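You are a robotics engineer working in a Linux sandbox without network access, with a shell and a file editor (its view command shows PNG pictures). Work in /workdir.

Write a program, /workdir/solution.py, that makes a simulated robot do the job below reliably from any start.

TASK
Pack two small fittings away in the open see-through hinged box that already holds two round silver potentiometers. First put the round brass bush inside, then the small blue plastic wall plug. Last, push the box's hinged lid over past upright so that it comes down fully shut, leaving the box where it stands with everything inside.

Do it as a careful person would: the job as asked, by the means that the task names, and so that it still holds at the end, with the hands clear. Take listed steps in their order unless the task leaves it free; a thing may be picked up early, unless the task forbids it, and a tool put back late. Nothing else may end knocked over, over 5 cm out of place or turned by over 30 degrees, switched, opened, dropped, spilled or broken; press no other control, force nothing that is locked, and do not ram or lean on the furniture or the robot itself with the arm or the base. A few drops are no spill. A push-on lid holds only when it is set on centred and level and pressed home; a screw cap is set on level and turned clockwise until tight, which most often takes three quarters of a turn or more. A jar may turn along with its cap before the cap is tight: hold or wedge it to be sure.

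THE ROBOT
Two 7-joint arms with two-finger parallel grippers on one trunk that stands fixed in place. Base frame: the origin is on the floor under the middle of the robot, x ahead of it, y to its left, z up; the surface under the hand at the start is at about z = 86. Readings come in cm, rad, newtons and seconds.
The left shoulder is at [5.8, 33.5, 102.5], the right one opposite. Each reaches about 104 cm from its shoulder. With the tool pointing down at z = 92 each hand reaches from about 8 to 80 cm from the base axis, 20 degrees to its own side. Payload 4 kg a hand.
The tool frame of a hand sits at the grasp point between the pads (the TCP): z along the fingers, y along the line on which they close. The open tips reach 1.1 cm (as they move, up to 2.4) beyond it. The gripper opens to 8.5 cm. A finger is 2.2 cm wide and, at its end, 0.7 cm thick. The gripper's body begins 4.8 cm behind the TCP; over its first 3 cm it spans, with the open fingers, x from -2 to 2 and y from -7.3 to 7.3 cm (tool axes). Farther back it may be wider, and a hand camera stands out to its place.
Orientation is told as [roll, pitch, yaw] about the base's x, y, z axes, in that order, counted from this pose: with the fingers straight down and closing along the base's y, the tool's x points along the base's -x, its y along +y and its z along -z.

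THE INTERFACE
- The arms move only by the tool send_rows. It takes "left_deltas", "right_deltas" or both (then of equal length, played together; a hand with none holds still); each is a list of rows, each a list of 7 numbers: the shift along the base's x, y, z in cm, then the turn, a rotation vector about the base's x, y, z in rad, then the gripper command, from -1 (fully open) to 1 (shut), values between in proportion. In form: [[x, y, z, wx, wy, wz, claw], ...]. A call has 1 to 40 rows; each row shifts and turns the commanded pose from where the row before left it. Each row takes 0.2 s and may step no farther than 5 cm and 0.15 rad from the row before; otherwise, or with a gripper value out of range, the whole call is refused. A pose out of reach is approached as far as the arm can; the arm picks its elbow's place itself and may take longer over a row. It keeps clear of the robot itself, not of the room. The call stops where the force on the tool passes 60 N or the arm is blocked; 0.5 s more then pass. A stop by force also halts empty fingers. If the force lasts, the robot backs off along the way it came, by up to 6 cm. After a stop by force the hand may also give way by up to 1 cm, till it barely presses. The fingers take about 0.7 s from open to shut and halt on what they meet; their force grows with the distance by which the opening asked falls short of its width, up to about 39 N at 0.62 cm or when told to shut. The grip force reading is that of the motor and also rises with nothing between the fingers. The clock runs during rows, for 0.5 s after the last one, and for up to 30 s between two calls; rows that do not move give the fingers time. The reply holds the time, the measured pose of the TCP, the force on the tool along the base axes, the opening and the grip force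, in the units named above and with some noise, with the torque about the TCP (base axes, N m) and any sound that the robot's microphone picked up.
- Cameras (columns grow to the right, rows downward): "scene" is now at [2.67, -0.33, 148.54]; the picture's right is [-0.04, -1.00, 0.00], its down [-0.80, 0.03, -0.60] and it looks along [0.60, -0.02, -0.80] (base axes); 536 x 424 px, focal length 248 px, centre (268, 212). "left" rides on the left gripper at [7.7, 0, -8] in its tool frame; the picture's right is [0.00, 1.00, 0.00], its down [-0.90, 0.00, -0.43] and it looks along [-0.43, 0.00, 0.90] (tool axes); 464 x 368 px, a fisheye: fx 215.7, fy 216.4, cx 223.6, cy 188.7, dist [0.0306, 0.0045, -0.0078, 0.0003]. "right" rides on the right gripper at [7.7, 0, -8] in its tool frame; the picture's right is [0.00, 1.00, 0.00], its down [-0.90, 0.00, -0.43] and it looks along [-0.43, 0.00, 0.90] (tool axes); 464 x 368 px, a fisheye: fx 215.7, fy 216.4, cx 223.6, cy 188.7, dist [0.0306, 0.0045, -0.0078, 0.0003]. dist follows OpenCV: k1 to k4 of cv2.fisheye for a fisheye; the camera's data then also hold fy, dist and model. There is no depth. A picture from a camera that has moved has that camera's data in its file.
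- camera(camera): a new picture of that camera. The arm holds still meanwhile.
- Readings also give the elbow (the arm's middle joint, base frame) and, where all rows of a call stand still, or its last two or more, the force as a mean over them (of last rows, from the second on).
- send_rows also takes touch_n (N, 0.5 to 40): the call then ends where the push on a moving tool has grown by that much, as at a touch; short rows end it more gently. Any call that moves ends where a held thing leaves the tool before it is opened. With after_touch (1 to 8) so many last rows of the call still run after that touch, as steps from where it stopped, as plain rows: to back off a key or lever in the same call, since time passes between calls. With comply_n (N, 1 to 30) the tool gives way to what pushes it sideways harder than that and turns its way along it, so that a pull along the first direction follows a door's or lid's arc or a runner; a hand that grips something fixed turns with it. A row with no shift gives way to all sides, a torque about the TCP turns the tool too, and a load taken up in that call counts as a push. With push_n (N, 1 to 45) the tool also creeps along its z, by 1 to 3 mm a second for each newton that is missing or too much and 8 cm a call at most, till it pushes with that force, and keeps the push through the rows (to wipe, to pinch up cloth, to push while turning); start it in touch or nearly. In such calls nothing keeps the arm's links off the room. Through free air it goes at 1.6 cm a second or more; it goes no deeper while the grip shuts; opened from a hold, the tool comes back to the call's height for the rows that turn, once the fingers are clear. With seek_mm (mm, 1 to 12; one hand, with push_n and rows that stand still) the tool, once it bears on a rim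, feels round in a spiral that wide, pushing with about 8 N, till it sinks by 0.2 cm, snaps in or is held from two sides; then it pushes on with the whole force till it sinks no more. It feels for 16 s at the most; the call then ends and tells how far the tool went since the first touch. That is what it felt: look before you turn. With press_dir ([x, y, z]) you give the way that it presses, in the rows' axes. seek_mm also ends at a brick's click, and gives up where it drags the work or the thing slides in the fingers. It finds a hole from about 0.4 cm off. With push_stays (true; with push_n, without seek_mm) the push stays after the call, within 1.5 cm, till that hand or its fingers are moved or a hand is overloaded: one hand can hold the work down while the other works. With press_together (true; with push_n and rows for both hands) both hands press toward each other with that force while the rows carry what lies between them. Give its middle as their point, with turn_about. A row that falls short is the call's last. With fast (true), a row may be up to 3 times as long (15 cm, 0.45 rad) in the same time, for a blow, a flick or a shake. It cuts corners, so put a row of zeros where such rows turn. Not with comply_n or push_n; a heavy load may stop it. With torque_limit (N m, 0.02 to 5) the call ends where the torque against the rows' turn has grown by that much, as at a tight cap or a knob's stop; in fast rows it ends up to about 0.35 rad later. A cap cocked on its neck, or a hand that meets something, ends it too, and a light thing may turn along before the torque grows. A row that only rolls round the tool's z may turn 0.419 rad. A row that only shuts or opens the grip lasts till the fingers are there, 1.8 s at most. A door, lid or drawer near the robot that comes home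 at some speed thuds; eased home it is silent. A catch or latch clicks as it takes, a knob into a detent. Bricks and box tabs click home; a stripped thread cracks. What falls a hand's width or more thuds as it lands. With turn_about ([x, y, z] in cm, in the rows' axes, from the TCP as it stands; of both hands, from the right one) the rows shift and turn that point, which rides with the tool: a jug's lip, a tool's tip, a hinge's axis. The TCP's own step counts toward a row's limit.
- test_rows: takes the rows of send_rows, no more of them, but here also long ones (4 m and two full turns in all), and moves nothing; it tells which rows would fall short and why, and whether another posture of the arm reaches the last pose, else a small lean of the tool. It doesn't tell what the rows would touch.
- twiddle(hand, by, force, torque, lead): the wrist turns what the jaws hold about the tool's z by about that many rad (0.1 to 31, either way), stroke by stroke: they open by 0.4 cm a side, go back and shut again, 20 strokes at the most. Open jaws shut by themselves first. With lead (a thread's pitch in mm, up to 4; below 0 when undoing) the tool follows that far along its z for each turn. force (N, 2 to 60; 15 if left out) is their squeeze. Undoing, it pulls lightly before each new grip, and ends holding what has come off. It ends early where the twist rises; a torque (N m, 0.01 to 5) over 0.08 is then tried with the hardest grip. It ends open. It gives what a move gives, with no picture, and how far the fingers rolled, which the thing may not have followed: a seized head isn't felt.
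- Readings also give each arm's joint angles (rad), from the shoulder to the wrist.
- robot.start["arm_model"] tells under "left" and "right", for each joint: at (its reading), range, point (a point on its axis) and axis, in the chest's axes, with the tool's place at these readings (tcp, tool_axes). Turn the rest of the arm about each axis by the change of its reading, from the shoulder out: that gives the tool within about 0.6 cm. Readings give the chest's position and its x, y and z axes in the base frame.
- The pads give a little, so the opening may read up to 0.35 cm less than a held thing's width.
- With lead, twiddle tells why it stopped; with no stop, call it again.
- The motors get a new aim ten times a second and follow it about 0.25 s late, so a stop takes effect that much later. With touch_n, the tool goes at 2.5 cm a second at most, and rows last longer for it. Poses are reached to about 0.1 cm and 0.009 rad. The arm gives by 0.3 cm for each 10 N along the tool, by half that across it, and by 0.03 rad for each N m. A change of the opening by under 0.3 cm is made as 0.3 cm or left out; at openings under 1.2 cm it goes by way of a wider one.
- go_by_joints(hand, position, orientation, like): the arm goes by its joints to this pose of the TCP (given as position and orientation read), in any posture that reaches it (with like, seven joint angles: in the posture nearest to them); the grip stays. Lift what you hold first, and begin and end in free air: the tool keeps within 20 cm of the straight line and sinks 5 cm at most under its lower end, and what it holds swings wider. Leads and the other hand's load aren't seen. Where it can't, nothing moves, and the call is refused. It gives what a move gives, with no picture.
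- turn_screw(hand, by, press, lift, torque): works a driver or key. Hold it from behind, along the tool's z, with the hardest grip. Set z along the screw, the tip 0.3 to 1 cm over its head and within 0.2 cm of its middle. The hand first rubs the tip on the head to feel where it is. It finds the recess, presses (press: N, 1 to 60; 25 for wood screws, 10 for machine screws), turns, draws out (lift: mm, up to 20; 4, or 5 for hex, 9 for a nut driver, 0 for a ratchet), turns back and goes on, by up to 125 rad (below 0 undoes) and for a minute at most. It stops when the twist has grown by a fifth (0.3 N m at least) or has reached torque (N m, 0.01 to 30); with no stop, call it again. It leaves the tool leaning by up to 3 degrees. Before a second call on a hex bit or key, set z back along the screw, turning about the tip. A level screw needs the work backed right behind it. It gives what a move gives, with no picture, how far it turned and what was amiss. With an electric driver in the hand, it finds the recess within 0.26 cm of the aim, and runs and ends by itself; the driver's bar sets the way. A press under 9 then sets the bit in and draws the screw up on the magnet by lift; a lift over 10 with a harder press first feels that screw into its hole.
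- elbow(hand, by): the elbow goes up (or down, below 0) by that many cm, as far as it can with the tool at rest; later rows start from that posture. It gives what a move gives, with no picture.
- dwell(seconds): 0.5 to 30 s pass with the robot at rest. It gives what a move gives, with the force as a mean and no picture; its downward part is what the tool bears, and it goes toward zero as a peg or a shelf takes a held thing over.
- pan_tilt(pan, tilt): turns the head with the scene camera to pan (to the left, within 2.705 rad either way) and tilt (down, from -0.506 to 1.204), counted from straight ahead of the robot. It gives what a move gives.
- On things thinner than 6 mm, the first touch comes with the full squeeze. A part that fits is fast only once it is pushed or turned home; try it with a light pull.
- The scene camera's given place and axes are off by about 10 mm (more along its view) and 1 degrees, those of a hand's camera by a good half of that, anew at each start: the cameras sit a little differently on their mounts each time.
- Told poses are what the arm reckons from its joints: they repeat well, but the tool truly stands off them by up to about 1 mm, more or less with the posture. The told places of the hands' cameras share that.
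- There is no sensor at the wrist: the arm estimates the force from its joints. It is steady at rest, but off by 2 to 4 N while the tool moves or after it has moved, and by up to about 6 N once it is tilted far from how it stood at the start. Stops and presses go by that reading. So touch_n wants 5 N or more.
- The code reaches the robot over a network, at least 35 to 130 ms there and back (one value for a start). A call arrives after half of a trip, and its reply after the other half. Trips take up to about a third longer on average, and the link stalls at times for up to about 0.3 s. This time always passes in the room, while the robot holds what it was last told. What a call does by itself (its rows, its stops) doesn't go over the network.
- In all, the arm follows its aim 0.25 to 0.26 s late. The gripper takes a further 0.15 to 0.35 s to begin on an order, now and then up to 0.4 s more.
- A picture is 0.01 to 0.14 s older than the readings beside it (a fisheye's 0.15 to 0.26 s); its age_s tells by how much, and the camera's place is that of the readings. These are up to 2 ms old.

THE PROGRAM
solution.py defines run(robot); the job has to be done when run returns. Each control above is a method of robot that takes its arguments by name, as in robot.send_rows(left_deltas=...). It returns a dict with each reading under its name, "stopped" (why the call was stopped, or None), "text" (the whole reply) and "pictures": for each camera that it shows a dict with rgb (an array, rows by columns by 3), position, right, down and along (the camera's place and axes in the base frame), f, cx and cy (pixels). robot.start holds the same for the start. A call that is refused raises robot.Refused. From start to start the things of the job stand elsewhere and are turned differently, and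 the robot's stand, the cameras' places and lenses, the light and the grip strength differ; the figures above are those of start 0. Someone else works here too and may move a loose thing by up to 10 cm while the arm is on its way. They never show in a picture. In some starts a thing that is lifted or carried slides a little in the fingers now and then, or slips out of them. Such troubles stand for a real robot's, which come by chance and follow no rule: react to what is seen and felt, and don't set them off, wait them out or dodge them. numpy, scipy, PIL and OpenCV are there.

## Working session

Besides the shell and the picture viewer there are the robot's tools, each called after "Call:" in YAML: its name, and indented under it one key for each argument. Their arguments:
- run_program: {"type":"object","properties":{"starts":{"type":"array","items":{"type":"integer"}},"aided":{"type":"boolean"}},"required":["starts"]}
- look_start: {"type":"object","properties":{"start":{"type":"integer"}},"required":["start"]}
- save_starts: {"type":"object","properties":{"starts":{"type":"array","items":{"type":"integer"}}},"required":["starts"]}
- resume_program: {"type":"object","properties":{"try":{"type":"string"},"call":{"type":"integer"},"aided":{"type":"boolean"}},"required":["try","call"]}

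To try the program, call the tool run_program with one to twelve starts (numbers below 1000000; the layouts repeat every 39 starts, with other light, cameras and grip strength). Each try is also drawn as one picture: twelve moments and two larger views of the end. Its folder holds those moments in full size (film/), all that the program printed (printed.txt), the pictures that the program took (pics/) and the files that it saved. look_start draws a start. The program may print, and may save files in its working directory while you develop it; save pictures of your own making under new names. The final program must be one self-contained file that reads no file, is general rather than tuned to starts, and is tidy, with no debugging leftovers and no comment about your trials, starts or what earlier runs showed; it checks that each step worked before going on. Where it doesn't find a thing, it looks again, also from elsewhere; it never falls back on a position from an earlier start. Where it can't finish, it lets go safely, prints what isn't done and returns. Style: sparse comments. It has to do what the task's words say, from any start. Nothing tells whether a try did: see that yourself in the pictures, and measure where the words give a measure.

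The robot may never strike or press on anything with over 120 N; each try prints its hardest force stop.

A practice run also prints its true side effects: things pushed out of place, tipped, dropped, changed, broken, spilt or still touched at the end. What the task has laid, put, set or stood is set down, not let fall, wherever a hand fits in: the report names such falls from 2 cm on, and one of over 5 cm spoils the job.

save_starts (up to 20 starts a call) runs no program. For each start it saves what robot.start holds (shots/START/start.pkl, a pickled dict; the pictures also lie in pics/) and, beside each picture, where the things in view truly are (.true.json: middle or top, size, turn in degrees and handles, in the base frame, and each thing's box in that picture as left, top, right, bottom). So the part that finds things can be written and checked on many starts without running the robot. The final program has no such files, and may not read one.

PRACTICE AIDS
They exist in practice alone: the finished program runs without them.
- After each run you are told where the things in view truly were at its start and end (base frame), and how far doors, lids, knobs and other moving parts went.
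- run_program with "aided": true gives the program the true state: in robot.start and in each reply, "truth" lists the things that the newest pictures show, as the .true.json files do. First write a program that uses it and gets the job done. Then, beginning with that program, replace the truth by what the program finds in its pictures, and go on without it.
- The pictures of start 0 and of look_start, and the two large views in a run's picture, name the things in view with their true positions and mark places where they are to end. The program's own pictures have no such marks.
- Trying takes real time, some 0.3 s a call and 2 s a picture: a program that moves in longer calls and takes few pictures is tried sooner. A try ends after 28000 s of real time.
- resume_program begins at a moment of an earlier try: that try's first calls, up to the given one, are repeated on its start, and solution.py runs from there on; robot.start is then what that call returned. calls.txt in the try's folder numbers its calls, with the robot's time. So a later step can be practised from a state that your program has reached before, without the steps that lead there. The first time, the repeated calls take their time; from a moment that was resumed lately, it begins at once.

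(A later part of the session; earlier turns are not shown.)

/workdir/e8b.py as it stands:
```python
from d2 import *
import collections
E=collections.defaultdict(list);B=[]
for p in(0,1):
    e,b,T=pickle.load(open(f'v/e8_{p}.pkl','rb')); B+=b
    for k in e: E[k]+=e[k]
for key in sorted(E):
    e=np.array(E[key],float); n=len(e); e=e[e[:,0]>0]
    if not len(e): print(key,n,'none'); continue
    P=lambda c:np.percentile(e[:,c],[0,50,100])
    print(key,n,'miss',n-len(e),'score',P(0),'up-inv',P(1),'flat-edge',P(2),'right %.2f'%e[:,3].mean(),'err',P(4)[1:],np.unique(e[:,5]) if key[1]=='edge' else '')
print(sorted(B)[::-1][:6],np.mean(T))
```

```bash
cd /workdir && for th in 0.6 0.75; do sed -i "s/(plan.blue < 0\.[0-9]*) & (plan.red < 1.6/(plan.blue < $th) \& (plan.red < 1.6/" main.py; if [ $th = 0.75 ]; then export OMP_NUM_THREADS=1; python e8.py 0 & python e8.py 1; wait; python e8b.py | cut -c1-150; fi; done; grep -n "inspect " runs/012_start27/printed.txt | sed -n 3,4p | cut -c1-170;  grep -n "inspect " runs/012_start22/printed.txt | sed -n 5,6p | cut -c1-170
```

```text
('far', 'edge') 22 miss 0 score [0.42 0.67 0.71] up-inv [0.   0.02 0.04] flat-edge [-0.15 -0.12 -0.04] right 0.77 err [0.36 1.32] [ 30. 120. 180. 195.
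('far', 'up') 22 miss 0 score [0.67 0.74 0.8 ] up-inv [0.02 0.03 0.05] flat-edge [-0.01  0.03  0.06] right 1.00 err [0.11 0.26] 
('hover', 'edge') 8 miss 0 score [0.62 0.63 0.65] up-inv [0.04 0.04 0.05] flat-edge [-0.17 -0.14 -0.13] right 1.00 err [0.16 0.19] [180.]
('hover', 'inv') 13 miss 7 score [0.49 0.72 0.76] up-inv [-0.08 -0.02  0.03] flat-edge [0.07 0.18 0.2 ] right 0.50 err [0.29 0.49] 
('hover', 'up') 78 miss 1 score [0.65 0.75 0.83] up-inv [0.03 0.27 0.44] flat-edge [0.12 0.25 0.35] right 1.00 err [0.11 0.79] 
('in-side', 'inv') 49 miss 2 score [0.37 0.72 0.79] up-inv [-0.13  0.01  0.02] flat-edge [-0.07  0.03  0.11] right 0.11 err [0.79 1.1 ] 
('in-side', 'up') 58 miss 0 score [0.45 0.6  0.73] up-inv [-0.06  0.01  0.09] flat-edge [-0.07 -0.01  0.06] right 0.86 err [0.28 0.93] 
('in-top', 'inv') 28 miss 22 score [0.25 0.33 0.47] up-inv [-0.02  0.03  0.05] flat-edge [-0.01  0.02  0.1 ] right 0.00 err [0.15 0.16] 
('in-top', 'up') 29 miss 1 score [0.13 0.24 0.42] up-inv [-0.03  0.02  0.07] flat-edge [-0.12 -0.06  0.03] right 0.61 err [0.38 1.08] 
('lid-side', 'inv') 10 miss 0 score [0.48 0.58 0.63] up-inv [-0.02 -0.01  0.01] flat-edge [-0.02  0.01  0.03] right 0.00 err [0.92 1.2 ] 
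('lid-side', 'up') 28 miss 0 score [0.27 0.43 0.54] up-inv [-0.06  0.    0.03] flat-edge [-0.07 -0.01  0.03] right 0.86 err [0.27 0.88] 
('lid-top', 'inv') 5 miss 4 score [0.22 0.22 0.22] up-inv [0. 0. 0.] flat-edge [-0.03 -0.03 -0.03] right 0.00 err [0.16 0.16] 
('lid-top', 'up') 14 miss 0 score [0.09 0.15 0.36] up-inv [-0.02  0.02  0.07] flat-edge [-0.07 -0.04  0.02] right 0.93 err [0.26 1.1 ] 
('table', 'edge') 48 miss 0 score [0.51 0.57 0.66] up-inv [0.   0.03 0.07] flat-edge [-0.19 -0.13 -0.08] right 1.00 err [0.09 0.17] [180. 195.]
('table', 'inv') 19 miss 2 score [0.1  0.64 0.73] up-inv [-0.03 -0.01  0.02] flat-edge [-0.08  0.14  0.18] right 0.00 err [0.29 0.81] 
('table', 'up') 83 miss 0 score [0.69 0.78 0.86] up-inv [0.03 0.1  0.15] flat-edge [0.02 0.08 0.25] right 1.00 err [0.1  0.29] 
[(0.76, '011_start3', 6), (0.76, '011_start3', 6), (0.75, '011_start3', 6), (0.49, '011_start3', 9), (0.46, '010_start7', 3), (0.45, '012_start26', 3)
29:[20] inspect  right Box[56.37  3.07 85.93] -0.7 bush (0.61 [55.37  3.13 86.86]) plug (0.80 [ 54.   -13.3   85.93] -1.56)
38:[25] inspect  right Box[56.37  3.02 85.93] -0.7 bush (0.62 [55.37  3.17 86.87]) plug (0.88 [56.35 -6.07 85.93] 2.40)
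39:[27] inspect  right Box[67.14  2.93 86.  ] 0.0 bush (0.73 [68.11  2.69 86.99]) plug (0.64 [ 63.92 -13.35  86.  ] 1.56)
48:[32] inspect  right Box[67.14  2.88 86.  ] 0.0 bush (0.75 [68.03  2.68 87.  ]) plug (1.00 [65.96  4.34 86.  ] 1.57)
```

```bash
cd /workdir && wc -l main.py && sed -n 1,330p main.py
```

```text
892 main.py
"""Packs the brass bush, then the blue wall plug, into the clear hinged box and shuts its lid.

Lengths are in cm and angles in rad. The box's own frame has u toward the hinge, v along it
and h above the table.
"""
import itertools

import cv2
import numpy as np
from scipy.optimize import least_squares
from scipy.spatial.transform import Rotation as Rot

UP = np.array([0.0, 0.0, 1.0])
TABLE_ABOUT = 86.0

BOX_HALF, WALL, RIM, FLOOR = (3.1, 5.25), 0.3, 3.6, 0.4
HINGE, LID_LONG, LID_OPEN, LID_TOP = 3.7, 6.6, np.radians(120), 3.93
BUSH_RINGS = [(1.7, -0.9), (1.7, 0.27), (1.2, 0.9)]  # radius and place along the axis: flange, then barrel
PLUG_THICK = 0.44

FINGERS_DOWN = Rot.from_rotvec([0, np.pi, 0])
CAMERA = np.array([7.7, 0.0, -8.0])
WIDE, FINGER_HALF = 8.5, 1.1
TIP_TO_WRIST, WRIST_REACH = 33.35, 71.7
EASY_JOINTS = [-0.2, 0.3, -0.6, 1.35, 0.15, 1.55, 2.6]
SAFE_HEIGHT = 12.0
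# Places of a hand's camera (x, y to the hand's own side, z): out of the way, and for searching the bench.
PARKED = (32, 38, 118)
LOOKOUTS = [(35, 25, 118), (40, 6, 113), (30, 42, 118), (24, 10, 116), (48, 24, 120)]
ATTEMPTS = 14


class Trouble(Exception):
    pass


# ---------------------------------------------------------------- geometry

def heading(yaw):
    return np.array([np.cos(yaw), np.sin(yaw), 0.0])


def flat_gap(a, b):
    return np.linalg.norm((a - b)[:2])


def lattice(centre, half, step, yaw=0.0):
    """Points of a level square; the first index runs along the heading."""
    n = round(half / step)
    ticks = step * np.arange(-n, n + 1)
    return centre + ticks[:, None, None] * heading(yaw) + ticks[None, :, None] * heading(yaw + np.pi / 2)


def posture(yaw, lean=0.0, toward=0.0):
    """The tool turned by yaw, then leant so that the fingers point a little along the heading toward."""
    return Rot.from_rotvec(lean * heading(toward - np.pi / 2)) * Rot.from_rotvec(yaw * UP)


def tip_len(width):
    """How far the finger tips reach beyond the TCP at this opening."""
    return np.sqrt(5.75 ** 2 - (width / 2 - 0.57) ** 2) - 3.31


def hand_sections(width):
    """Rows of z, inner y, outer y and half x that bound either half of the gripper, in the tool frame."""
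    inner, tip = width / 2, tip_len(width)
    return np.array([(-9, 0, 8, 3.6), (-6.5, 0, 7.4, 2.2), (tip - 4.5, inner - 1, inner + 3.2, 1.8),
                     (tip - 3.7, inner, inner + 1.8, 1.2), (tip, inner, inner + 0.7, FINGER_HALF)])


def hand_cloud(tip, turn, width):
    """Points that fill the gripper and its camera."""
    sections = hand_sections(width)
    points = [CAMERA + offset for offset in itertools.product((-4, -2, 0, 2), (-2.2, 0, 2.2), (-3, -1, 1))]
    for z in np.linspace(-9, tip_len(width), 24):
        inner, outer, half = (np.interp(z, sections[:, 0], sections[:, k]) for k in (1, 2, 3))
        points += [(x, side * y, z) for x in np.linspace(-half, half, 4)
                   for y in np.linspace(inner, outer, 5) for side in (-1, 1)]
    return tip + (turn * FINGERS_DOWN).apply(np.array(points) - tip_len(width) * UP)


class Box:
    def __init__(self, foot, yaw):
        self.foot, self.yaw = foot, yaw
        self.axes = np.array([heading(yaw), heading(yaw + np.pi / 2), UP])

    def point(self, u, v, h):
        return self.foot + np.array([u, v, h]) @ self.axes

    def local(self, points):
        return (points - self.foot) @ self.axes.T

    def on_lid(self, radius, angle):
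        return self.point(BOX_HALF[0] - radius * np.cos(angle), 0, HINGE + radius * np.sin(angle))

    def surrounds(self, point):
        return (np.abs(self.local(point)[:2]) - 0.05 < BOX_HALF).all()

    def distance(self, points):
        """From the nearest of these points to the box or its open lid."""
        u, v, h = self.local(points).T
        beside = np.abs(v) - BOX_HALF[1]
        on_lid = ((BOX_HALF[0] - u) + 1j * (h - HINGE)) * np.exp(-1j * LID_OPEN)
        body = [np.abs(u) - BOX_HALF[0], beside, h - RIM]
        lid = [np.abs(on_lid.real - LID_LONG / 2) - LID_LONG / 2, beside, np.abs(on_lid.imag) - WALL]
        return np.linalg.norm(np.maximum([body, lid], 0), axis=1).min()

    def clearance(self, tip, turn, width):
        """The room left when the hand comes straight down to this pose."""
        cloud = hand_cloud(tip, turn, width)
        return self.distance(np.concatenate([cloud + h * UP for h in range(10)]))


# ---------------------------------------------------------------- pictures

def lookup(image, pixels):
    return cv2.remap(image, pixels.astype(np.float32), None, cv2.INTER_LINEAR)


class View:
    """A hand camera's fisheye picture, in tones relative to the table's colour."""

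    def __init__(self, pic, tcp, turn, opening, mount):
        self.pic = pic
        self.focal = np.array([pic['f'], pic['fy']])
        self.middle = np.array([pic['cx'], pic['cy']])
        self.set_mount(mount)
        self.clear = self.unhidden(tcp, turn * FINGERS_DOWN, opening)
        rgb = pic['rgb'].astype(np.float32) + 4
        level = rgb.mean(2)
        bright = (self.clear > 0) & (level >= 0.6 * np.percentile(level[self.clear > 0], 90))
        self.tone = rgb / np.median(rgb[bright], axis=0)
        self.grey, self.blue = self.tone.mean(2), self.tone[..., 2].copy()

    def set_mount(self, mount):
        told = np.array([self.pic[axis] for axis in ('right', 'down', 'along')])
        self.origin = self.pic['position'] + mount[:3] @ told
        self.axes = Rot.from_rotvec(mount[3:]).as_matrix().T @ told

    def bend(self, angle):
        return angle * np.polyval([*self.pic['dist'][::-1], 1.0], angle ** 2)

    def pixels(self, points):
        q = (points - self.origin) @ self.axes.T
        r = np.hypot(q[..., 0], q[..., 1]) + 1e-9
        angle = np.minimum(np.arctan2(r, q[..., 2]), 1.5)
        return self.middle + self.focal * q[..., :2] * (self.bend(angle) / r)[..., None]

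    def on_level(self, pixels, z):
        p = (pixels - self.middle) / self.focal
        angle = r = np.linalg.norm(p, axis=1, keepdims=True) + 1e-9
        for _ in range(5):
            angle = angle + r - self.bend(angle)
        rays = np.hstack([p * np.sin(angle) / r, np.cos(angle)]) @ self.axes
        return self.origin + rays * (z - self.origin[2]) / rays[:, 2:]

    def sample(self, image, points):
        return lookup(image, self.pixels(points))

    def shows(self, points):
        return self.sample(self.clear, points) > 0.99

    def unhidden(self, tcp, tool, opening):
        """1 where the picture shows the room, 0 on the gripper and outside the lens' circle."""
        mask = np.zeros(self.pic['rgb'].shape[:2], np.uint8)
        cv2.circle(mask, tuple(map(int, self.middle)), int(1.08 * self.focal[0]), 1, -1)
        sections = hand_sections(opening)
        for side, k in itertools.product((-1, 1), range(len(sections) - 1)):
            corners = [(x, side * y, z) for z, inner, outer, half in sections[k:k + 2]
                       for y in (inner, outer) for x in (-half, half)]
            outline = np.round(self.pixels(tcp + tool.apply(corners))).astype(np.int32)
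            cv2.fillConvexPoly(mask, cv2.convexHull(outline), 0)
        return cv2.erode(mask, np.ones((7, 7), np.uint8), borderValue=0).astype(np.float32)


class Plan:
    """A view redrawn from straight above at one level, with the table's shading evened out."""
    STEP = 0.15

    def __init__(self, view, z):
        ahead = view.axes[2, :2] * (view.origin[2] - z)
        self.points = lattice(np.array([*(view.origin[:2] + ahead), z]), 36, self.STEP)
        self.seen = view.shows(self.points)
        tone = view.sample(view.tone, self.points) + 1e-3
        self.bare = self.seen & (tone[..., 1] > 0.55) & (np.abs(np.log(tone[..., 0] / tone[..., 2])) < 0.35)
        shade = (self.blur(tone * self.bare[..., None], 3) + 0.02) / (self.blur(self.bare, 3) + 0.02)[..., None]
        self.red, self.green, self.blue = np.moveaxis(tone / shade, 2, 0)

    def blur(self, image, sigma):
        return cv2.GaussianBlur(image.astype(np.float32), (0, 0), sigma / self.STEP)

    def ring(self, image, inner, outer):
        """The mean over a ring, or a disc, round every point."""
        n = int(outer / self.STEP)
        r = self.STEP * np.hypot(*np.mgrid[-n:n + 1, -n:n + 1])
        kernel = ((r >= inner) & (r <= outer)).astype(np.float32)
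        return cv2.filter2D(image.astype(np.float32), -1, kernel / kernel.sum(), borderType=cv2.BORDER_CONSTANT)

    def peaks(self, score, least, apart):
        size = 2 * int(apart / self.STEP) + 1
        tops = np.argwhere((score > least) & (score >= cv2.dilate(score, np.ones((size, size)))))
        return sorted(map(tuple, tops), key=lambda at: -score[at])


def table_matches(first, second, centre, reach):
    """Pairs of pixels at which two views show the same bit of the table's grain."""
    step, half = 0.1, 18
    grid = lattice(centre, 22, step)
    grains, usable = [], []
    for view in (first, second):
        blue = view.sample(view.blue, grid)
        grains.append(cv2.GaussianBlur(blue, (0, 0), 1) / (cv2.GaussianBlur(blue, (0, 0), 10) + 0.03))
        good = view.shows(grid) & (view.sample(view.grey, grid) > 0.5)
        usable.append(cv2.blur(good.astype(np.float32), (2 * half + 1, 2 * half + 1)) > 0.995)
    pairs, edge = [], half + reach
    for i, j in itertools.product(range(edge, len(grid) - edge, 20), repeat=2):
        if not (usable[0][i, j] and usable[1][i, j]):
            continue
        fit = cv2.matchTemplate(grains[1][i - edge:i + edge + 1, j - edge:j + edge + 1],
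                                grains[0][i - half:i + half + 1, j - half:j + half + 1], cv2.TM_CCOEFF_NORMED)
        m, n = np.unravel_index(fit.argmax(), fit.shape)
        if fit[m, n] > 0.7 and 0 < min(m, n) and max(m, n) < 2 * reach:
            fine = [0.5 * (a - c) / min(a - 2 * b + c, -1e-9) for a, b, c in (fit[m - 1:m + 2, n], fit[m, n - 1:n + 2])]
            shift = step * np.array([m - reach + fine[0], n - reach + fine[1], 0])
            pairs.append([first.pixels(grid[i, j]), second.pixels(grid[i, j] + shift)])
    return np.array(pairs).reshape(-1, 2, 2)


def fit_mount(views, centre):
    """The camera's offset on its mount that makes these views agree on the table's grain, or None."""
    def misfit(offset):
        for view in views:
            view.set_mount(offset)
        gaps = [(a.on_level(p[:, 0], centre[2]) - b.on_level(p[:, 1], centre[2]))[:, :2] for a, b, p in links]
        return np.concatenate([np.concatenate(gaps).ravel() / 0.04, offset[:3] / 0.5, offset[3:] / 0.01])

    mount = np.zeros(6)
    for reach in (20, 4):
        links = [(a, b, table_matches(a, b, centre, reach)) for a, b in itertools.combinations(views, 2)]
        mount = least_squares(misfit, mount, loss='soft_l1', x_scale=[1, 1, 1, 0.02, 0.02, 0.02]).x
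        spread = np.median(np.abs(misfit(mount)))
    return mount if spread < 2 and min(len(p) for _, _, p in links) >= 10 else None


def box_sightings(view, table):
    """(score, place) wherever two grey knobs with orange lugs stand alone on the table."""
    plan = Plan(view, table + 1.4)
    dark = np.where(plan.seen, np.clip(1 - plan.green, 0, 0.5), 0)
    knob = plan.ring(dark, 0, 1.2) - plan.ring(dark, 1.8, 2.8)
    lug = cv2.dilate(plan.blur(np.log(plan.red / plan.green) * plan.seen, 0.2), np.ones((21, 21)))
    foreign = plan.seen & ((plan.green < 0.35) | (plan.blue < 0.75 * plan.green))
    clutter = plan.ring(plan.seen & (plan.blue < 0.65), 6.5, 9) + 2 * plan.ring(foreign, 0, 6.5)
    shown = plan.ring(plan.seen, 0, 7)
    found = []
    for a, b in itertools.combinations(plan.peaks(knob, 0.08, 1.5), 2):
        middle = (a[0] + b[0]) // 2, (a[1] + b[1]) // 2
        if 4 < flat_gap(plan.points[a], plan.points[b]) < 8.5 and shown[middle] > 0.75:
            apart = min(knob[a], knob[b]) - max(knob[middle], 0)
            score = min(apart / 0.16, 1) * min((lug[a] + lug[b]) / 0.35, 1) * np.exp(-8 * clutter[middle])
            found.append((score, plan.points[middle] - 1.4 * UP))
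    return found


def rim_contrast(view, centre, yaw, reach, step):
    """For boxes standing round centre: how clearly the darker band of each wall ends at its rim."""
    grid = lattice(centre + RIM * UP, reach + 6, step, yaw)
    grey = cv2.GaussianBlur(view.sample(view.grey, grid), (0, 0), 0.6)
    seen = view.shows(grid)
    gap, n, walls = max(1, round(0.1 / step)), round(reach / step), []
    inner = (slice(len(grid) // 2 - n, len(grid) // 2 + n + 1),) * 2
    for axis in (0, 1):
        more, less = np.roll(grey, -gap, axis), np.roll(grey, gap, axis)
        rise = np.tanh((more - less) / (0.1 * (more + less) + 1e-3))
        rise *= np.roll(seen, gap, axis) & np.roll(seen, -gap, axis)
        length = 2 * round((BOX_HALF[1 - axis] - 0.5) / step) + 1
        line = cv2.blur(rise, (1, length) if axis else (length, 1))
        camera = (view.origin - grid[inner]) @ heading(yaw + axis * np.pi / 2)
        for side in (-1, 1):
            outer_edge = np.roll(line, -side * round(BOX_HALF[axis] / step), axis)[inner]
            inner_edge = np.roll(line, -side * round((BOX_HALF[axis] - WALL) / step), axis)[inner]
            walls.append(side * np.where(side * camera < BOX_HALF[axis], outer_edge, -inner_edge))
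    return np.array(walls), grid[inner] - RIM * UP


def fit_box(view, near, reach, swing):
    """The box whose rim fits best within reach and swing of near, and its walls' contrasts, weakest first."""
    foot, yaw = near.foot, near.yaw
    for step, turn in ((0.15, 0.05), (0.05, 0.0125)):
        fits = []
        for angle in yaw + turn * np.arange(-round(swing / turn), round(swing / turn) + 1):
            walls, places = rim_contrast(view, foot, angle, reach, step)
            total = np.tanh(1.5 * walls).sum(0)
            i, j = np.unravel_index(total.argmax(), total.shape)
            fits.append((total[i, j], places[i, j], angle, walls[:, i, j]))
        _, foot, yaw, walls = max(fits, key=lambda fit: fit[0])
        reach, swing = 0.3, 0.05
    return Box(foot, yaw), np.sort(walls)


def lid_tint(view, box):
    """How much greener the table looks through the place of this box's open lid than beside it, if that shows."""
    spine = np.array([box.on_lid(r, LID_OPEN) for r in np.linspace(1.5, 6, 30)])
    inset = np.tile(np.r_[np.linspace(0.3, 2, 12), -np.linspace(0.3, 2, 12)], 2)
    points = spine[:, None] + (np.repeat([-1, 1], 24) * (BOX_HALF[1] - inset))[:, None] * box.axes[1]
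    unclipped = view.sample(view.pic['rgb'], points).max(2) < 248
    good = view.shows(points) & unclipped & (view.sample(view.grey, points) > 0.6)
    through = np.broadcast_to(inset > 0, good.shape)[good]
    if min(through.sum(), (~through).sum()) < 200:
        return np.nan
    red, green, blue = np.log(view.sample(view.tone, points)[good]).T
    return np.linalg.lstsq(np.c_[through, green - blue, np.ones(len(red))], green - red, rcond=None)[0][0]


def bush_middle(axis):
    """From the table up to the bush's middle, whether it lies flat or stands on its edge."""
    return (0.9 if axis[2] else 1.7) * UP


def bush_sightings(view, table):
    """(score, place under its middle, axis from flange to barrel) of each round brass thing on the table."""
    plan = Plan(view, table + 0.9)
    brass = np.clip((0.82 - plan.blue / plan.green) / 0.15, 0, 1)
    brass *= plan.seen & (plan.blue < 0.75) & (plan.red < 1.6 * plan.green)
    blob = plan.ring(brass, 0, 1.6) - 2 * plan.ring(brass, 2.5, 3.3)
    blob *= np.minimum(plan.ring(plan.bare, 2.5, 5) / 0.5, 1)
    _, green, blue = cv2.split(cv2.GaussianBlur(view.tone, (0, 0), 0.5))
    pale = np.minimum(blue / green, 1) * np.sqrt(np.minimum(blue, 1))
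    found = []
    for at in plan.peaks(blob, 0.25, 3)[:4]:
        fits = []
```

```bash
cd /workdir && sed -n 330,960p main.py
```

```text
        fits = []
        for axis in [UP, -UP, *map(heading, np.radians(range(0, 360, 15)))]:
            guess = view.on_level(view.pixels(plan.points[at][None]), table + bush_middle(axis)[2])[0]
            edges, middle = fit_bush(view, pale, guess, axis)
            fits.append((edges * min(blob[at] / 0.6, 1), middle - bush_middle(axis), axis))
        found.append(max(fits, key=lambda fit: fit[0] + 0.02 * fit[2][2] + 0.05 * abs(fit[2][2])))
        DEBUG.append(fits)
    return found


DEBUG=[]
def fit_bush(view, pale, middle, axis):
    """Slides the bush's outline onto the edges between pale and brass."""
    circle = np.array([heading(a)[:2] for a in np.radians(np.arange(0, 360, 7.5))]) @ np.linalg.svd([axis])[2][1:]
    shape = np.concatenate([r * circle + k * axis for r, k in BUSH_RINGS])
    for reach, step, width in ((0.8, 0.1, 1.5), (0.1, 0.02, 1.1)):
        edge = cv2.convexHull(view.pixels(middle + shape).astype(np.float32))[:, 0]
        out = edge - edge.mean(0)
        out *= width / np.linalg.norm(out, axis=1, keepdims=True)
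        places = lattice(middle, reach, step).reshape(-1, 1, 3)
        at = edge + view.pixels(places) - view.pixels(middle)
        outside, inside = lookup(pale, at + out), lookup(pale, at - out)
        score = (np.tanh(2.5 * (outside - inside) / (np.median(outside) + 0.3)) * lookup(view.clear, at)).mean(1)
        middle = places[score.argmax(), 0]
    return score.max(), middle


def plug_sightings(view, table):
    """(score, place under its middle, heading) of each short blue rod, taken to lie on the table."""
    plan = Plan(view, table + PLUG_THICK / 2)
    blueness = np.clip((plan.blue - plan.red) / (plan.blue + plan.red) / 0.25, 0, 1)
    blueness *= plan.seen & (plan.blue > 0.3)
    x, y = plan.STEP * np.mgrid[-30:31, -30:31]
    angles, ridges = np.arange(0, np.pi, np.pi / 18), []
    for a in angles:
        along, across = np.abs(x * np.cos(a) + y * np.sin(a)), np.abs(y * np.cos(a) - x * np.sin(a))
        rod = (along < 2.1) & (across < 0.23)
        flanks = (along < 2.1) & (np.abs(across - 0.9) < 0.3)
        ends = (np.abs(along - 3.7) < 0.6) & (across < 0.3)
        ridges.append(cv2.filter2D(blueness, -1, rod / rod.sum() - 1.5 * flanks / flanks.sum() - ends / ends.sum()))
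    score = np.max(ridges, 0) * np.minimum(plan.ring(plan.bare, 1.5, 5) / 0.5, 1)
    found = []
    for at in plan.peaks(score, 0.2, 3)[:4]:
        middle, yaw = fit_plug(view, plan.points[at], angles[np.argmax([ridge[at] for ridge in ridges])])
        found.append((score[at], middle - PLUG_THICK / 2 * UP, yaw))
    return found


def fit_plug(view, middle, yaw):
    """Middle and heading of the blue streak round a guess."""
    for _ in range(2):
        grid = lattice(middle, 3.0, 0.04, yaw)[:, 55:-55]
        tone = view.sample(view.tone, grid)
        blueness = (tone[..., 2] - tone[..., 0]) * view.shows(grid)
        blueness -= np.median(blueness)
        weight = np.maximum(blueness - 0.4 * np.percentile(blueness.max(1), 70), 0)
        rows = np.flatnonzero(weight.sum(1) > 0.15 * np.percentile(weight.sum(1), 70))
        if len(rows) < 10:
            break
        spine = (weight[rows, :, None] * grid[rows]).sum(1) / weight[rows].sum(1)[:, None]
        middle = spine.mean(0)
        way = np.linalg.svd(spine - middle, full_matrices=False)[2][0]
        yaw = np.arctan2(way[1], way[0])
    return middle, yaw


def best(sightings, least, near=None, within=np.inf):
    good = [s for s in sightings if s[0] >= least and (near is None or flat_gap(s[1], near) < within)]
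    return max(good, key=lambda s: s[0], default=None)


def bush_in_space(views, table):
    """(score, foot) wherever the lines of sight to a bush from two views meet."""
    lines = [[(score, view.origin, foot + 0.9 * UP - view.origin) for score, foot in bush_sightings(view, table)]
             for view in views]
    found = []
    for first, second in itertools.combinations(lines, 2):
        for (s, a, da), (t, b, db) in itertools.product(first, second):
            i, j = np.linalg.lstsq(np.c_[da, -db], b - a, rcond=None)[0]
            p, q = a + i * da, b + j * db
            if np.linalg.norm(p - q) < 0.6 and 0 < p[2] - table < 6:
                found.append((np.sqrt(max(s * t, 0)), (p + q) / 2 - 0.9 * UP))
    return found


# ---------------------------------------------------------------- moving

class Arm:
    def __init__(self, robot, name):
        self.robot, self.name = robot, name
        self.side = 1 if name == 'left' else -1
        self.shoulder = np.array([5.8, 33.5 * self.side, 102.5])
        self.width, self.mount, self.parked = WIDE, None, False
        self.read(robot.start)
        self.aim, self.aim_turn = self.tcp, self.turn

    def read(self, reply):
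        self.tcp = np.array(reply[self.name + '_position'])
        self.turn = Rot.from_euler('xyz', reply[self.name + '_orientation'])
        self.opening = float(np.clip(reply[self.name + '_opening'], 0, WIDE))
        self.joints = np.array(reply[self.name + '_joint angles'])
        self.stopped = bool(reply['stopped'])

    @property
    def tip(self):
        return self.tcp - tip_len(self.opening) * self.turn.apply(UP)

    @property
    def holding(self):
        return self.width == 0 and self.opening > 0.2

    def tcp_for(self, tip, turn):
        return tip + tip_len(self.width or self.opening) * turn.apply(UP)

    def span(self, tip, turn):
        return np.linalg.norm(tip + TIP_TO_WRIST * turn.apply(UP) - self.shoulder)

    def lean_for(self, tip, toward, least=0.0):
        """The least lean that brings this place into reach."""
        for lean in np.arange(least, 0.8, 0.02):
            if self.span(tip, posture(0, lean, toward)) < WRIST_REACH:
                break
        return lean

    def wrist_yaw(self, yaw):
        """This yaw or its opposite, whichever the wrist can turn to."""
        return self.side * ((self.side * yaw + 0.35) % np.pi - 0.35)

    def send(self, poses, **options):
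        """Runs through poses of the TCP and tells whether the last one was reached."""
        rows, grip = [], float(np.clip(1 - 2 * self.width / WIDE, -1, 1))
        for tcp, turn in poses:
            rows.append([*(tcp - self.aim).tolist(), *(turn * self.aim_turn.inv()).as_rotvec().tolist(), grip])
            self.aim, self.aim_turn = tcp, turn
        self.parked = False
        self.read(self.robot.send_rows(**{self.name + '_deltas': rows}, **options))
        twist = (self.turn * self.aim_turn.inv()).magnitude()
        reached = not self.stopped and np.linalg.norm(self.tcp - self.aim) < 0.3 and twist < 0.05
        if not reached:
            self.aim, self.aim_turn = self.tcp, self.turn
        return reached

    def move(self, tip, turn=None, step=3.0):
        turn = self.aim_turn if turn is None else turn
        shift, swing = self.tcp_for(tip, turn) - self.aim, (turn * self.aim_turn.inv()).as_rotvec()
        n = int(np.clip(np.ceil(np.pi / 2 * max(np.linalg.norm(shift) / step, np.linalg.norm(swing) / 0.145)), 1, 39))
        eased = (1 - np.cos(np.pi * np.arange(1, n + 1) / n)) / 2
        return self.send([(self.aim + k * shift, Rot.from_rotvec(k * swing) * self.aim_turn) for k in [*eased, 1]])

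    def feel(self, tips, step):
        """Goes slowly through these places of the tips and tells whether something was touched on the way."""
        path = [self.aim]
        for tip in tips:
            goal = self.tcp_for(tip, self.aim_turn)
            path += list(np.linspace(path[-1], goal, int(np.linalg.norm(goal - path[-1]) / step) + 2)[1:])
        for k in range(1, len(path), 39):
            poses = [(tcp, self.aim_turn) for tcp in path[k:k + 39]]
            if not self.send(poses + poses[-1:], touch_n=6.5):
                break
        return self.stopped

    def grip(self, width):
        self.width = width
        self.send([(self.aim, self.aim_turn)])

    def rise(self, z):
        if self.tip[2] < z - 0.5:
            self.move(np.array([*self.tip[:2], z]), step=2)

    def camera_pose(self, place, yaw, least_lean):
        for lean in np.arange(least_lean, 0.8, 0.02):
            turn = posture(yaw, lean)
            tip = place + (turn * FINGERS_DOWN).apply(tip_len(WIDE) * UP - CAMERA)
            if self.span(tip, turn) < WRIST_REACH:
                break
        return tip, turn

    def lookout(self, spot):
        return self.camera_pose(np.array(spot) * [1, self.side, 1], 0.1 * self.side, 0.3)

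    def park(self):
        if not self.parked:
            self.width = WIDE
            self.parked = self.move(*self.lookout(PARKED))

    def twisted(self):
        return np.abs(self.joints - EASY_JOINTS).max() > 1.3

    def untwist(self):
        """Leaves a posture in which the joints would soon meet their limits."""
        for x, y, z in ((46, 22, 112), (42, 30, 116), (48, 14, 118)):
            if self.twisted():
                try:
                    self.read(self.robot.go_by_joints(hand=self.name, position=[x, y * self.side, z],
                                                      orientation=[0, 0, 0], like=EASY_JOINTS))
                except self.robot.Refused:
                    continue
                self.aim, self.aim_turn = self.tcp, self.turn

    def look(self):
        pic = self.robot.camera(camera=self.name)['pictures'][self.name]
        return View(pic, self.tcp, self.turn, self.opening, np.zeros(6) if self.mount is None else self.mount)


# ---------------------------------------------------------------- the job

class Job:
    def __init__(self, robot):
        self.robot = robot
        self.arms = [Arm(robot, 'left'), Arm(robot, 'right')]
        self.table = TABLE_ABOUT
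        self.box = self.bush = self.plug = None
        self.lid_shut = False

    def work(self):
        for arm in sorted(self.arms, key=Arm.twisted):
            arm.untwist()
            arm.park()
        self.find_box()
        self.pack()
        self.shut_lid()

    def left_to_do(self):
        steps = {'the bush is not in the box': self.inside(self.bush),
                 'the wall plug is not in the box': self.inside(self.plug), 'the lid is not shut': self.lid_shut}
        return [step for step, done in steps.items() if not done]

    def inside(self, sighting):
        return bool(sighting) and self.box.surrounds(sighting[1])

    def on_table(self, point):
        return np.array([*point[:2], self.table])

    def use(self, arm):
        if arm is not self.arm:
            self.arm.rise(self.table + SAFE_HEIGHT)
            self.arm.park()
            self.arm = arm

    def hand_for(self, sighting):
        """The hand that has the least far to reach, both to the box and to this thing if there is one."""
        poses = [(self.box.foot, posture(0, 0.15))] + ([(sighting[1], posture(0))] if sighting else [])
        return min(self.arms, key=lambda arm: max(arm.span(*pose) for pose in poses) - 1.5 * (arm is self.arm))

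    def travel(self, tip, turn, width):
        """Goes to a pose, over the top of the open lid unless it is close by."""
        arm, safe = self.arm, self.table + SAFE_HEIGHT
        if flat_gap(arm.tip, tip) > 1.5 or (turn * arm.turn.inv()).magnitude() > 0.2:
            arm.rise(safe)
            arm.width = width
            if tip[2] < safe and not arm.move(np.array([*tip[:2], safe]), turn):
                return False
        arm.width = width
        return arm.move(tip, turn)

    def lookouts(self):
        """Views of the bench from one place after another."""
        for spot, arm in itertools.product(LOOKOUTS, self.arms):
            self.use(arm)
            self.travel(*arm.lookout(spot), WIDE)
            yield arm.look()

    def find_box(self):
        views, sightings = [], []
        for view in self.lookouts():
            views.append(view)
            sightings.append(box_sightings(view, self.table))
            votes = [(sum((best(others, 0, place, 4) or [0])[0] for others in sightings), place)
                     for score, place in itertools.chain(*sightings) if score > 0.65]
            if len(views) >= 2 and best(votes, 0.85):
                break
        else:
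            raise Trouble('the box was not found')
        self.box = Box(best(votes, 0)[1], 0.0)
        self.bush = best([s for view in views for s in bush_sightings(view, self.table)], 0.6)
        self.use(self.hand_for(self.bush))
        self.feel_table(min(views, key=lambda view: flat_gap(view.origin, self.box.foot)))
        top = self.inspect()
        turned = Box(self.box.foot, self.box.yaw + np.pi)
        if lid_tint(top, turned) - lid_tint(top, self.box) > 0.018:
            self.box = turned

    def feel_table(self, view):
        """Touches a bare spot in front of the box to learn the table's height."""
        plan, arm = Plan(view, self.table), self.arm
        spots = plan.points[plan.ring(plan.bare & (plan.blue > 0.6), 0, 5) > 0.97]
        spots = spots[np.linalg.norm(spots - self.box.foot, axis=1) > 12]
        if not len(spots):
            raise Trouble('no bare spot on the table')
        spot = spots[np.linalg.norm(spots - self.box.foot + 12 * heading(0), axis=1).argmin()]
        self.travel(spot + 2 * UP, posture(0), 0)
        heights = []
        for _ in range(4):
            if arm.feel([spot - 3 * UP], 0.2):
                heights.append(arm.tip[2])
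            arm.move(arm.tip + 0.6 * UP)
            if len(heights) > 1 and abs(heights[-1] - heights[-2]) < 0.15:
                self.table = np.mean(heights[-2:])
                self.box = Box(self.on_table(self.box.foot), self.box.yaw)
                return
        raise Trouble('the table could not be felt')

    def inspect(self):
        """Looks at the box from both sides and from above, and notes where it and the fittings are."""
        arm, centre = self.arm, self.box.foot
        for attempt in range(4):
            views = []
            for x, y, z, yaw, lean in ((-13, -8, 21, 0, 0.3), (-14, 8, 25, 0.15, 0.12), (0, 0, 21.5, np.pi / 2, 0)):
                place = centre + [x, y * arm.side, z + attempt]
                self.travel(*arm.camera_pose(place, yaw * arm.side, lean), WIDE)
                views.append(arm.look())
            if arm.mount is None:
                arm.mount = fit_mount(views, centre - 6 * heading(0))
            box, walls = fit_box(views[2], Box(centre, self.box.yaw), 11, np.pi / 2)
            if arm.mount is not None and walls[0] > 0.4 - 0.07 * attempt and flat_gap(box.foot, centre) < 2.6:
                break
            seen = best([s for view in views[:2] for s in box_sightings(view, self.table)], 0.65)
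            centre = box.foot if walls[1] > 0.4 else seen[1] if seen else centre
        else:
            raise Trouble('the box could not be made out')
        self.box = box
        self.bush = self.likeliest(bush_in_space(views, self.table), self.bush)
        sightings = [plug_sightings(view, self.table) for view in views]
        self.plug = self.likeliest(itertools.chain(*sightings), self.plug)
        if self.plug:
            self.plug = best(sightings[2], 0.25, self.plug[1], 3) or self.plug
        return views[2]

    def likeliest(self, sightings, before):
        """Things in the box show less clearly; one that was seen in it and shows nowhere now is still there."""
        seen = best([s for s in sightings if s[0] > 0.5 or self.inside(s)], 0.25, self.box.foot, 45)
        return seen or (before if self.inside(before) else None)

    def search(self, finder):
        for view in self.lookouts():
            seen = best(finder(view, self.table), 0.5, self.box.foot, 45)
            if seen:
                return seen
        return None

    def pack(self):
        for _ in range(ATTEMPTS):
            next_thing = self.stow_plug() if self.inside(self.bush) else self.stow_bush()
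            self.use(self.hand_for(next_thing))
            self.inspect()
            if self.inside(self.bush) and self.inside(self.plug):
                return
        raise Trouble('no try got it in')

    def home_in(self, sighting, finder, grasp, height, width):
        """Hovers ever closer over a fitting until it is seen to stay put; gives its place and the hand's turn."""
        for level in (SAFE_HEIGHT, height, height, height, height):
            place = self.on_table(sighting[1])
            turn = grasp(place, *sighting[2:])
            if turn is None or not self.travel(place + level * UP, turn, WIDE if level > height else width):
                return None
            sighting = best(finder(self.arm.look(), self.table), 0.45, place, 14)
            if sighting is None or self.inside(sighting):
                return None
            if level == height and flat_gap(sighting[1], place) < 0.3:
                turn = grasp(*sighting[1:])
                return None if turn is None else (sighting[1], turn)
        return None

    def carry(self, place, height, turn, end):
        """Takes the held fitting round to the box's front and over the rim to end. Tells whether it got there
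        and the box is seen under it; if only the box is amiss, the fitting is put back."""
        arm, box = self.arm, self.box
        low = arm.tip[2] - self.table + 2.2
        way = [(self.on_table(arm.tip) + low * UP, arm.aim_turn),
               (box.point(-6.5, np.clip(box.local(place)[1], -9, 9), low), arm.aim_turn),
               (box.point(-6.5, 0, height), turn), (box.point(end, 0, height), turn)]
        for k, pose in enumerate(way):
            if not arm.move(*pose, step=2) or not arm.holding:
                break
        else:
            seen, walls = fit_box(arm.look(), box, 1.5, 0.2)
            if walls[1:].sum() > 1.1:
                if flat_gap(seen.foot, box.foot) > 0.35:
                    self.box = seen
                return True
        for pose in way[k::-1]:
            if arm.holding:
                arm.move(*pose, step=2)
        self.let_go()
        return False

    def let_go(self):
        """Sets down whatever the hand still holds, or gives a fallen thing time to settle."""
        arm = self.arm
        if arm.holding:
            arm.feel([self.on_table(arm.tip)], 0.3)
        if arm.holding:
            arm.grip(arm.opening + 0.6)
        else:
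            self.robot.dwell(seconds=1.5)
        arm.rise(self.table + SAFE_HEIGHT)

    def roomiest(self, tip, width, options):
        """Of these (cost, turn) the turn that reaches and best keeps the hand clear of the box, or None."""
        rooms = [(self.box.clearance(tip, turn, width), cost, turn) for cost, turn in options
                 if self.arm.span(tip + 2 * UP, turn) < WRIST_REACH]
        return (best([(min(room, 1) - cost, turn) for room, cost, turn in rooms if room > 0.15], -9) or [0, None])[1]

    def bush_lean(self):
        return self.arm.lean_for(self.box.point(-0.6, 0, 6.2), self.arm.wrist_yaw(self.box.yaw))

    def bush_grasp(self, foot):
        """The hand best leans as it will over the box, so that the bush comes down level there."""
        arm, level, options = self.arm, self.bush_lean(), []
        for yaw in arm.side * np.arange(-0.3, 2.8, 0.15):
            for lean in {min(arm.lean_for(foot + 4 * UP, yaw, level), 0.34), level - 0.15, level - 0.3, level + 0.15}:
                options.append((4 * abs(lean - level) + 0.3 * abs(yaw - 0.15 * arm.side), posture(yaw, lean, yaw)))
        return self.roomiest(foot + 1.25 * UP, 5, options)

    def stow_bush(self):
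        """One go at putting the bush in the box; gives the thing to be dealt with next."""
        if self.bush is None:
            self.bush = self.search(bush_sightings)
            self.use(self.hand_for(self.bush))
        arm = self.arm
        grasp = self.bush and arm.mount is not None and self.home_in(self.bush, bush_sightings, self.bush_grasp, 4, 5)
        if not grasp:
            return self.bush
        foot, turn = grasp
        slope = turn.apply(heading(0))[2]
        # The barrel is gripped just above the flange; the tips sink a little as they close.
        above = 1.25 + FINGER_HALF * abs(slope) + tip_len(2.4) - tip_len(5)
        arm.move(foot + 3 * UP, turn)
        if arm.feel([foot + above * UP], 0.3) or not best(bush_sightings(arm.look(), self.table), 0.3, foot, 0.6):
            return self.bush
        arm.grip(0)
        if not 1.5 < arm.opening < 3.8:
            arm.grip(5)
            return self.bush
        yaw, lean = arm.wrist_yaw(self.box.yaw), max(min(slope, 0.25), self.bush_lean())
        held = arm.tip[2] - self.table + 1.5 * abs(lean - slope)
        if not self.carry(foot, held + RIM + 0.7, posture(yaw, lean, yaw), -0.6):
            return self.bush
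        # It goes to the front wall between the potentiometers, which leaves room behind it for the plug.
        for u in (-0.6, -0.2, -0.9):
            arm.move(self.box.point(u, 0, held + RIM + 0.7))
            way = [(u, RIM - 0.7), (u - 0.4, 1.8), (u - 0.4, -0.4)]
            arm.feel([self.box.point(u, 0, held + h) for u, h in way], 0.3)
            if not arm.holding or arm.tip[2] - self.table - held < FLOOR + 0.6:
                break
            arm.rise(self.table + held + RIM + 0.7)
        self.release(arm.opening + 0.5)
        return self.plug

    def release(self, width):
        """Opens a little and draws the fingers out of the box along their length."""
        arm = self.arm
        if arm.holding:
            arm.grip(width)
        arm.move(arm.tip + 6 * arm.turn.apply(UP), step=1.5)

    def plug_grasp(self, place, yaw):
        """If the hand has to lean, then rather along the plug than across it."""
        yaw = self.arm.wrist_yaw(yaw)
        leans = [complex(along, across) for along in 0.08 * np.arange(-3, 4) for across in 0.04 * np.arange(-3, 4)]
        return self.roomiest(place, 2, [(4 * abs(lean.real) + 10 * abs(lean.imag),
                                         posture(yaw, abs(lean), yaw + np.angle(lean))) for lean in leans])

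    def sweep_clear(self, place):
        """Pushes a plug that lies too close to the box's front along that wall and past its corner."""
        arm, box = self.arm, self.box
        u, v, _ = box.local(place)
        way = np.copysign(1, v)
        start, end = (box.point(-BOX_HALF[0] - 1.45, k * way, 0) for k in (abs(v) - 3.8, BOX_HALF[1] + 2))
        turn = posture(arm.wrist_yaw(box.yaw), max(arm.lean_for(p + 2 * UP, box.yaw) for p in (start, end)), box.yaw)
        if u < -BOX_HALF[0] and self.travel(start + 1.2 * UP, turn, 0) and arm.feel([start - 0.6 * UP], 0.15):
            arm.move(arm.tip + 0.1 * UP)
            arm.move(arm.tip + end - start, step=0.6)
            arm.move(arm.tip - 0.5 * way * box.axes[1])

    def stow_plug(self):
        """One go at putting the plug in the box; gives the thing to be dealt with next."""
        if self.plug is None:
            self.plug = self.search(plug_sightings)
            self.use(self.hand_for(self.plug))
        elif self.plug_grasp(*self.plug[1:]) is None:
            self.sweep_clear(self.plug[1])
            return self.plug
        arm = self.arm
        grasp = self.plug and arm.mount is not None and self.home_in(self.plug, plug_sightings, self.plug_grasp, 3, 2)
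        if not grasp:
            return self.plug
        place, turn = grasp
        slope = np.linalg.norm(turn.apply(UP)[:2])
        arm.width = 1.5
        arm.move(place + (1 + slope) * UP, turn)
        if not arm.feel([place - 0.6 * UP], 0.15) or arm.tip[2] > self.table + 0.28 + 1.45 * slope:
            return self.plug
        if slope < 0.05:
            arm.move(arm.tip + 0.1 * UP)
        arm.grip(0)
        if not 0.25 < arm.opening < 0.8:
            arm.grip(2)
            return self.plug
        # The hand leans away from the open lid and reaches in behind the bush.
        lean = arm.lean_for(self.box.point(1.5, 0, 5), self.box.yaw, 0.3)
        turn = posture(arm.wrist_yaw(self.box.yaw + np.pi / 2), lean, self.box.yaw)
        start = 1.5 - 2.85 * np.tan(lean)
        if not self.carry(place, 4.85, turn, start):
            return self.plug
        for back in (0, 0, 0.4, -0.3):
            arm.move(self.box.point(start - back, 0, 4.85))
            arm.feel([self.box.point(1.5 - back, 0, 2)], 0.3)
            if not arm.holding or arm.tip[2] < self.table + RIM - 0.5:
                break
            arm.rise(self.table + 4.85)
        self.release(0.8)
        return None

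    def shut_lid(self):
        for _ in range(3):
            top = self.push_lid()
            self.lid_shut = top is not None and abs(top - LID_TOP) < 0.25
            self.inspect()
            if self.lid_shut:
                return
        raise Trouble('the lid is not felt to lie flat on the box')

    def push_lid(self):
        """Guides the lid down with the closed fingers; gives the height at which it then bears, or None."""
        arm, box = self.arm, self.box
        lean = arm.lean_for(box.on_lid(LID_LONG, LID_OPEN) + 2.5 * (box.axes[0] + UP), box.yaw, 0.1)
        turn = posture(arm.wrist_yaw(box.yaw), lean, box.yaw)
        up = turn.apply(UP)
        back = np.cross(box.axes[1], up)

        def tip_at(angle):
            # The fingers' side bears on the lid's edge at first, their end on its top later.
            contact = box.on_lid(LID_LONG, angle) - 1.7 * up if angle > np.pi / 2 - lean else box.on_lid(4.9, angle)
            return contact + WALL / 2 * np.array([np.sin(angle), 0, np.cos(angle)]) @ box.axes + FINGER_HALF * back

        behind = tip_at(LID_OPEN) + 1.1 * back
        ready = self.travel(box.point(0, 0, SAFE_HEIGHT + 1), turn, 0) and arm.move(behind + 4 * up)
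        if not ready or arm.feel([behind], 0.4):
            return None
        if not arm.send([(arm.tcp_for(tip_at(a), turn), turn) for a in np.radians(np.arange(126, 9, -4))]):
            return None
        touched = arm.feel([tip_at(np.radians(10)) - 1.6 * UP], 0.15)
        return arm.tip[2] - FINGER_HALF * np.sin(lean) - self.table if touched else None

    def finish(self):
        if self.arm.holding:
            self.let_go()
        self.arm.rise(self.table + SAFE_HEIGHT)
        self.arm.park()


def run(robot):
    job = Job(robot)
    for stage in (job.work, job.finish):
        try:
            stage()
        except (Trouble, robot.Refused) as why:
            print(f'Stopped: {why}.')
    left = job.left_to_do()
    print(f"Not done: {', '.join(left)}." if left else 'Done: both fittings are in the box and its lid is shut.')
```

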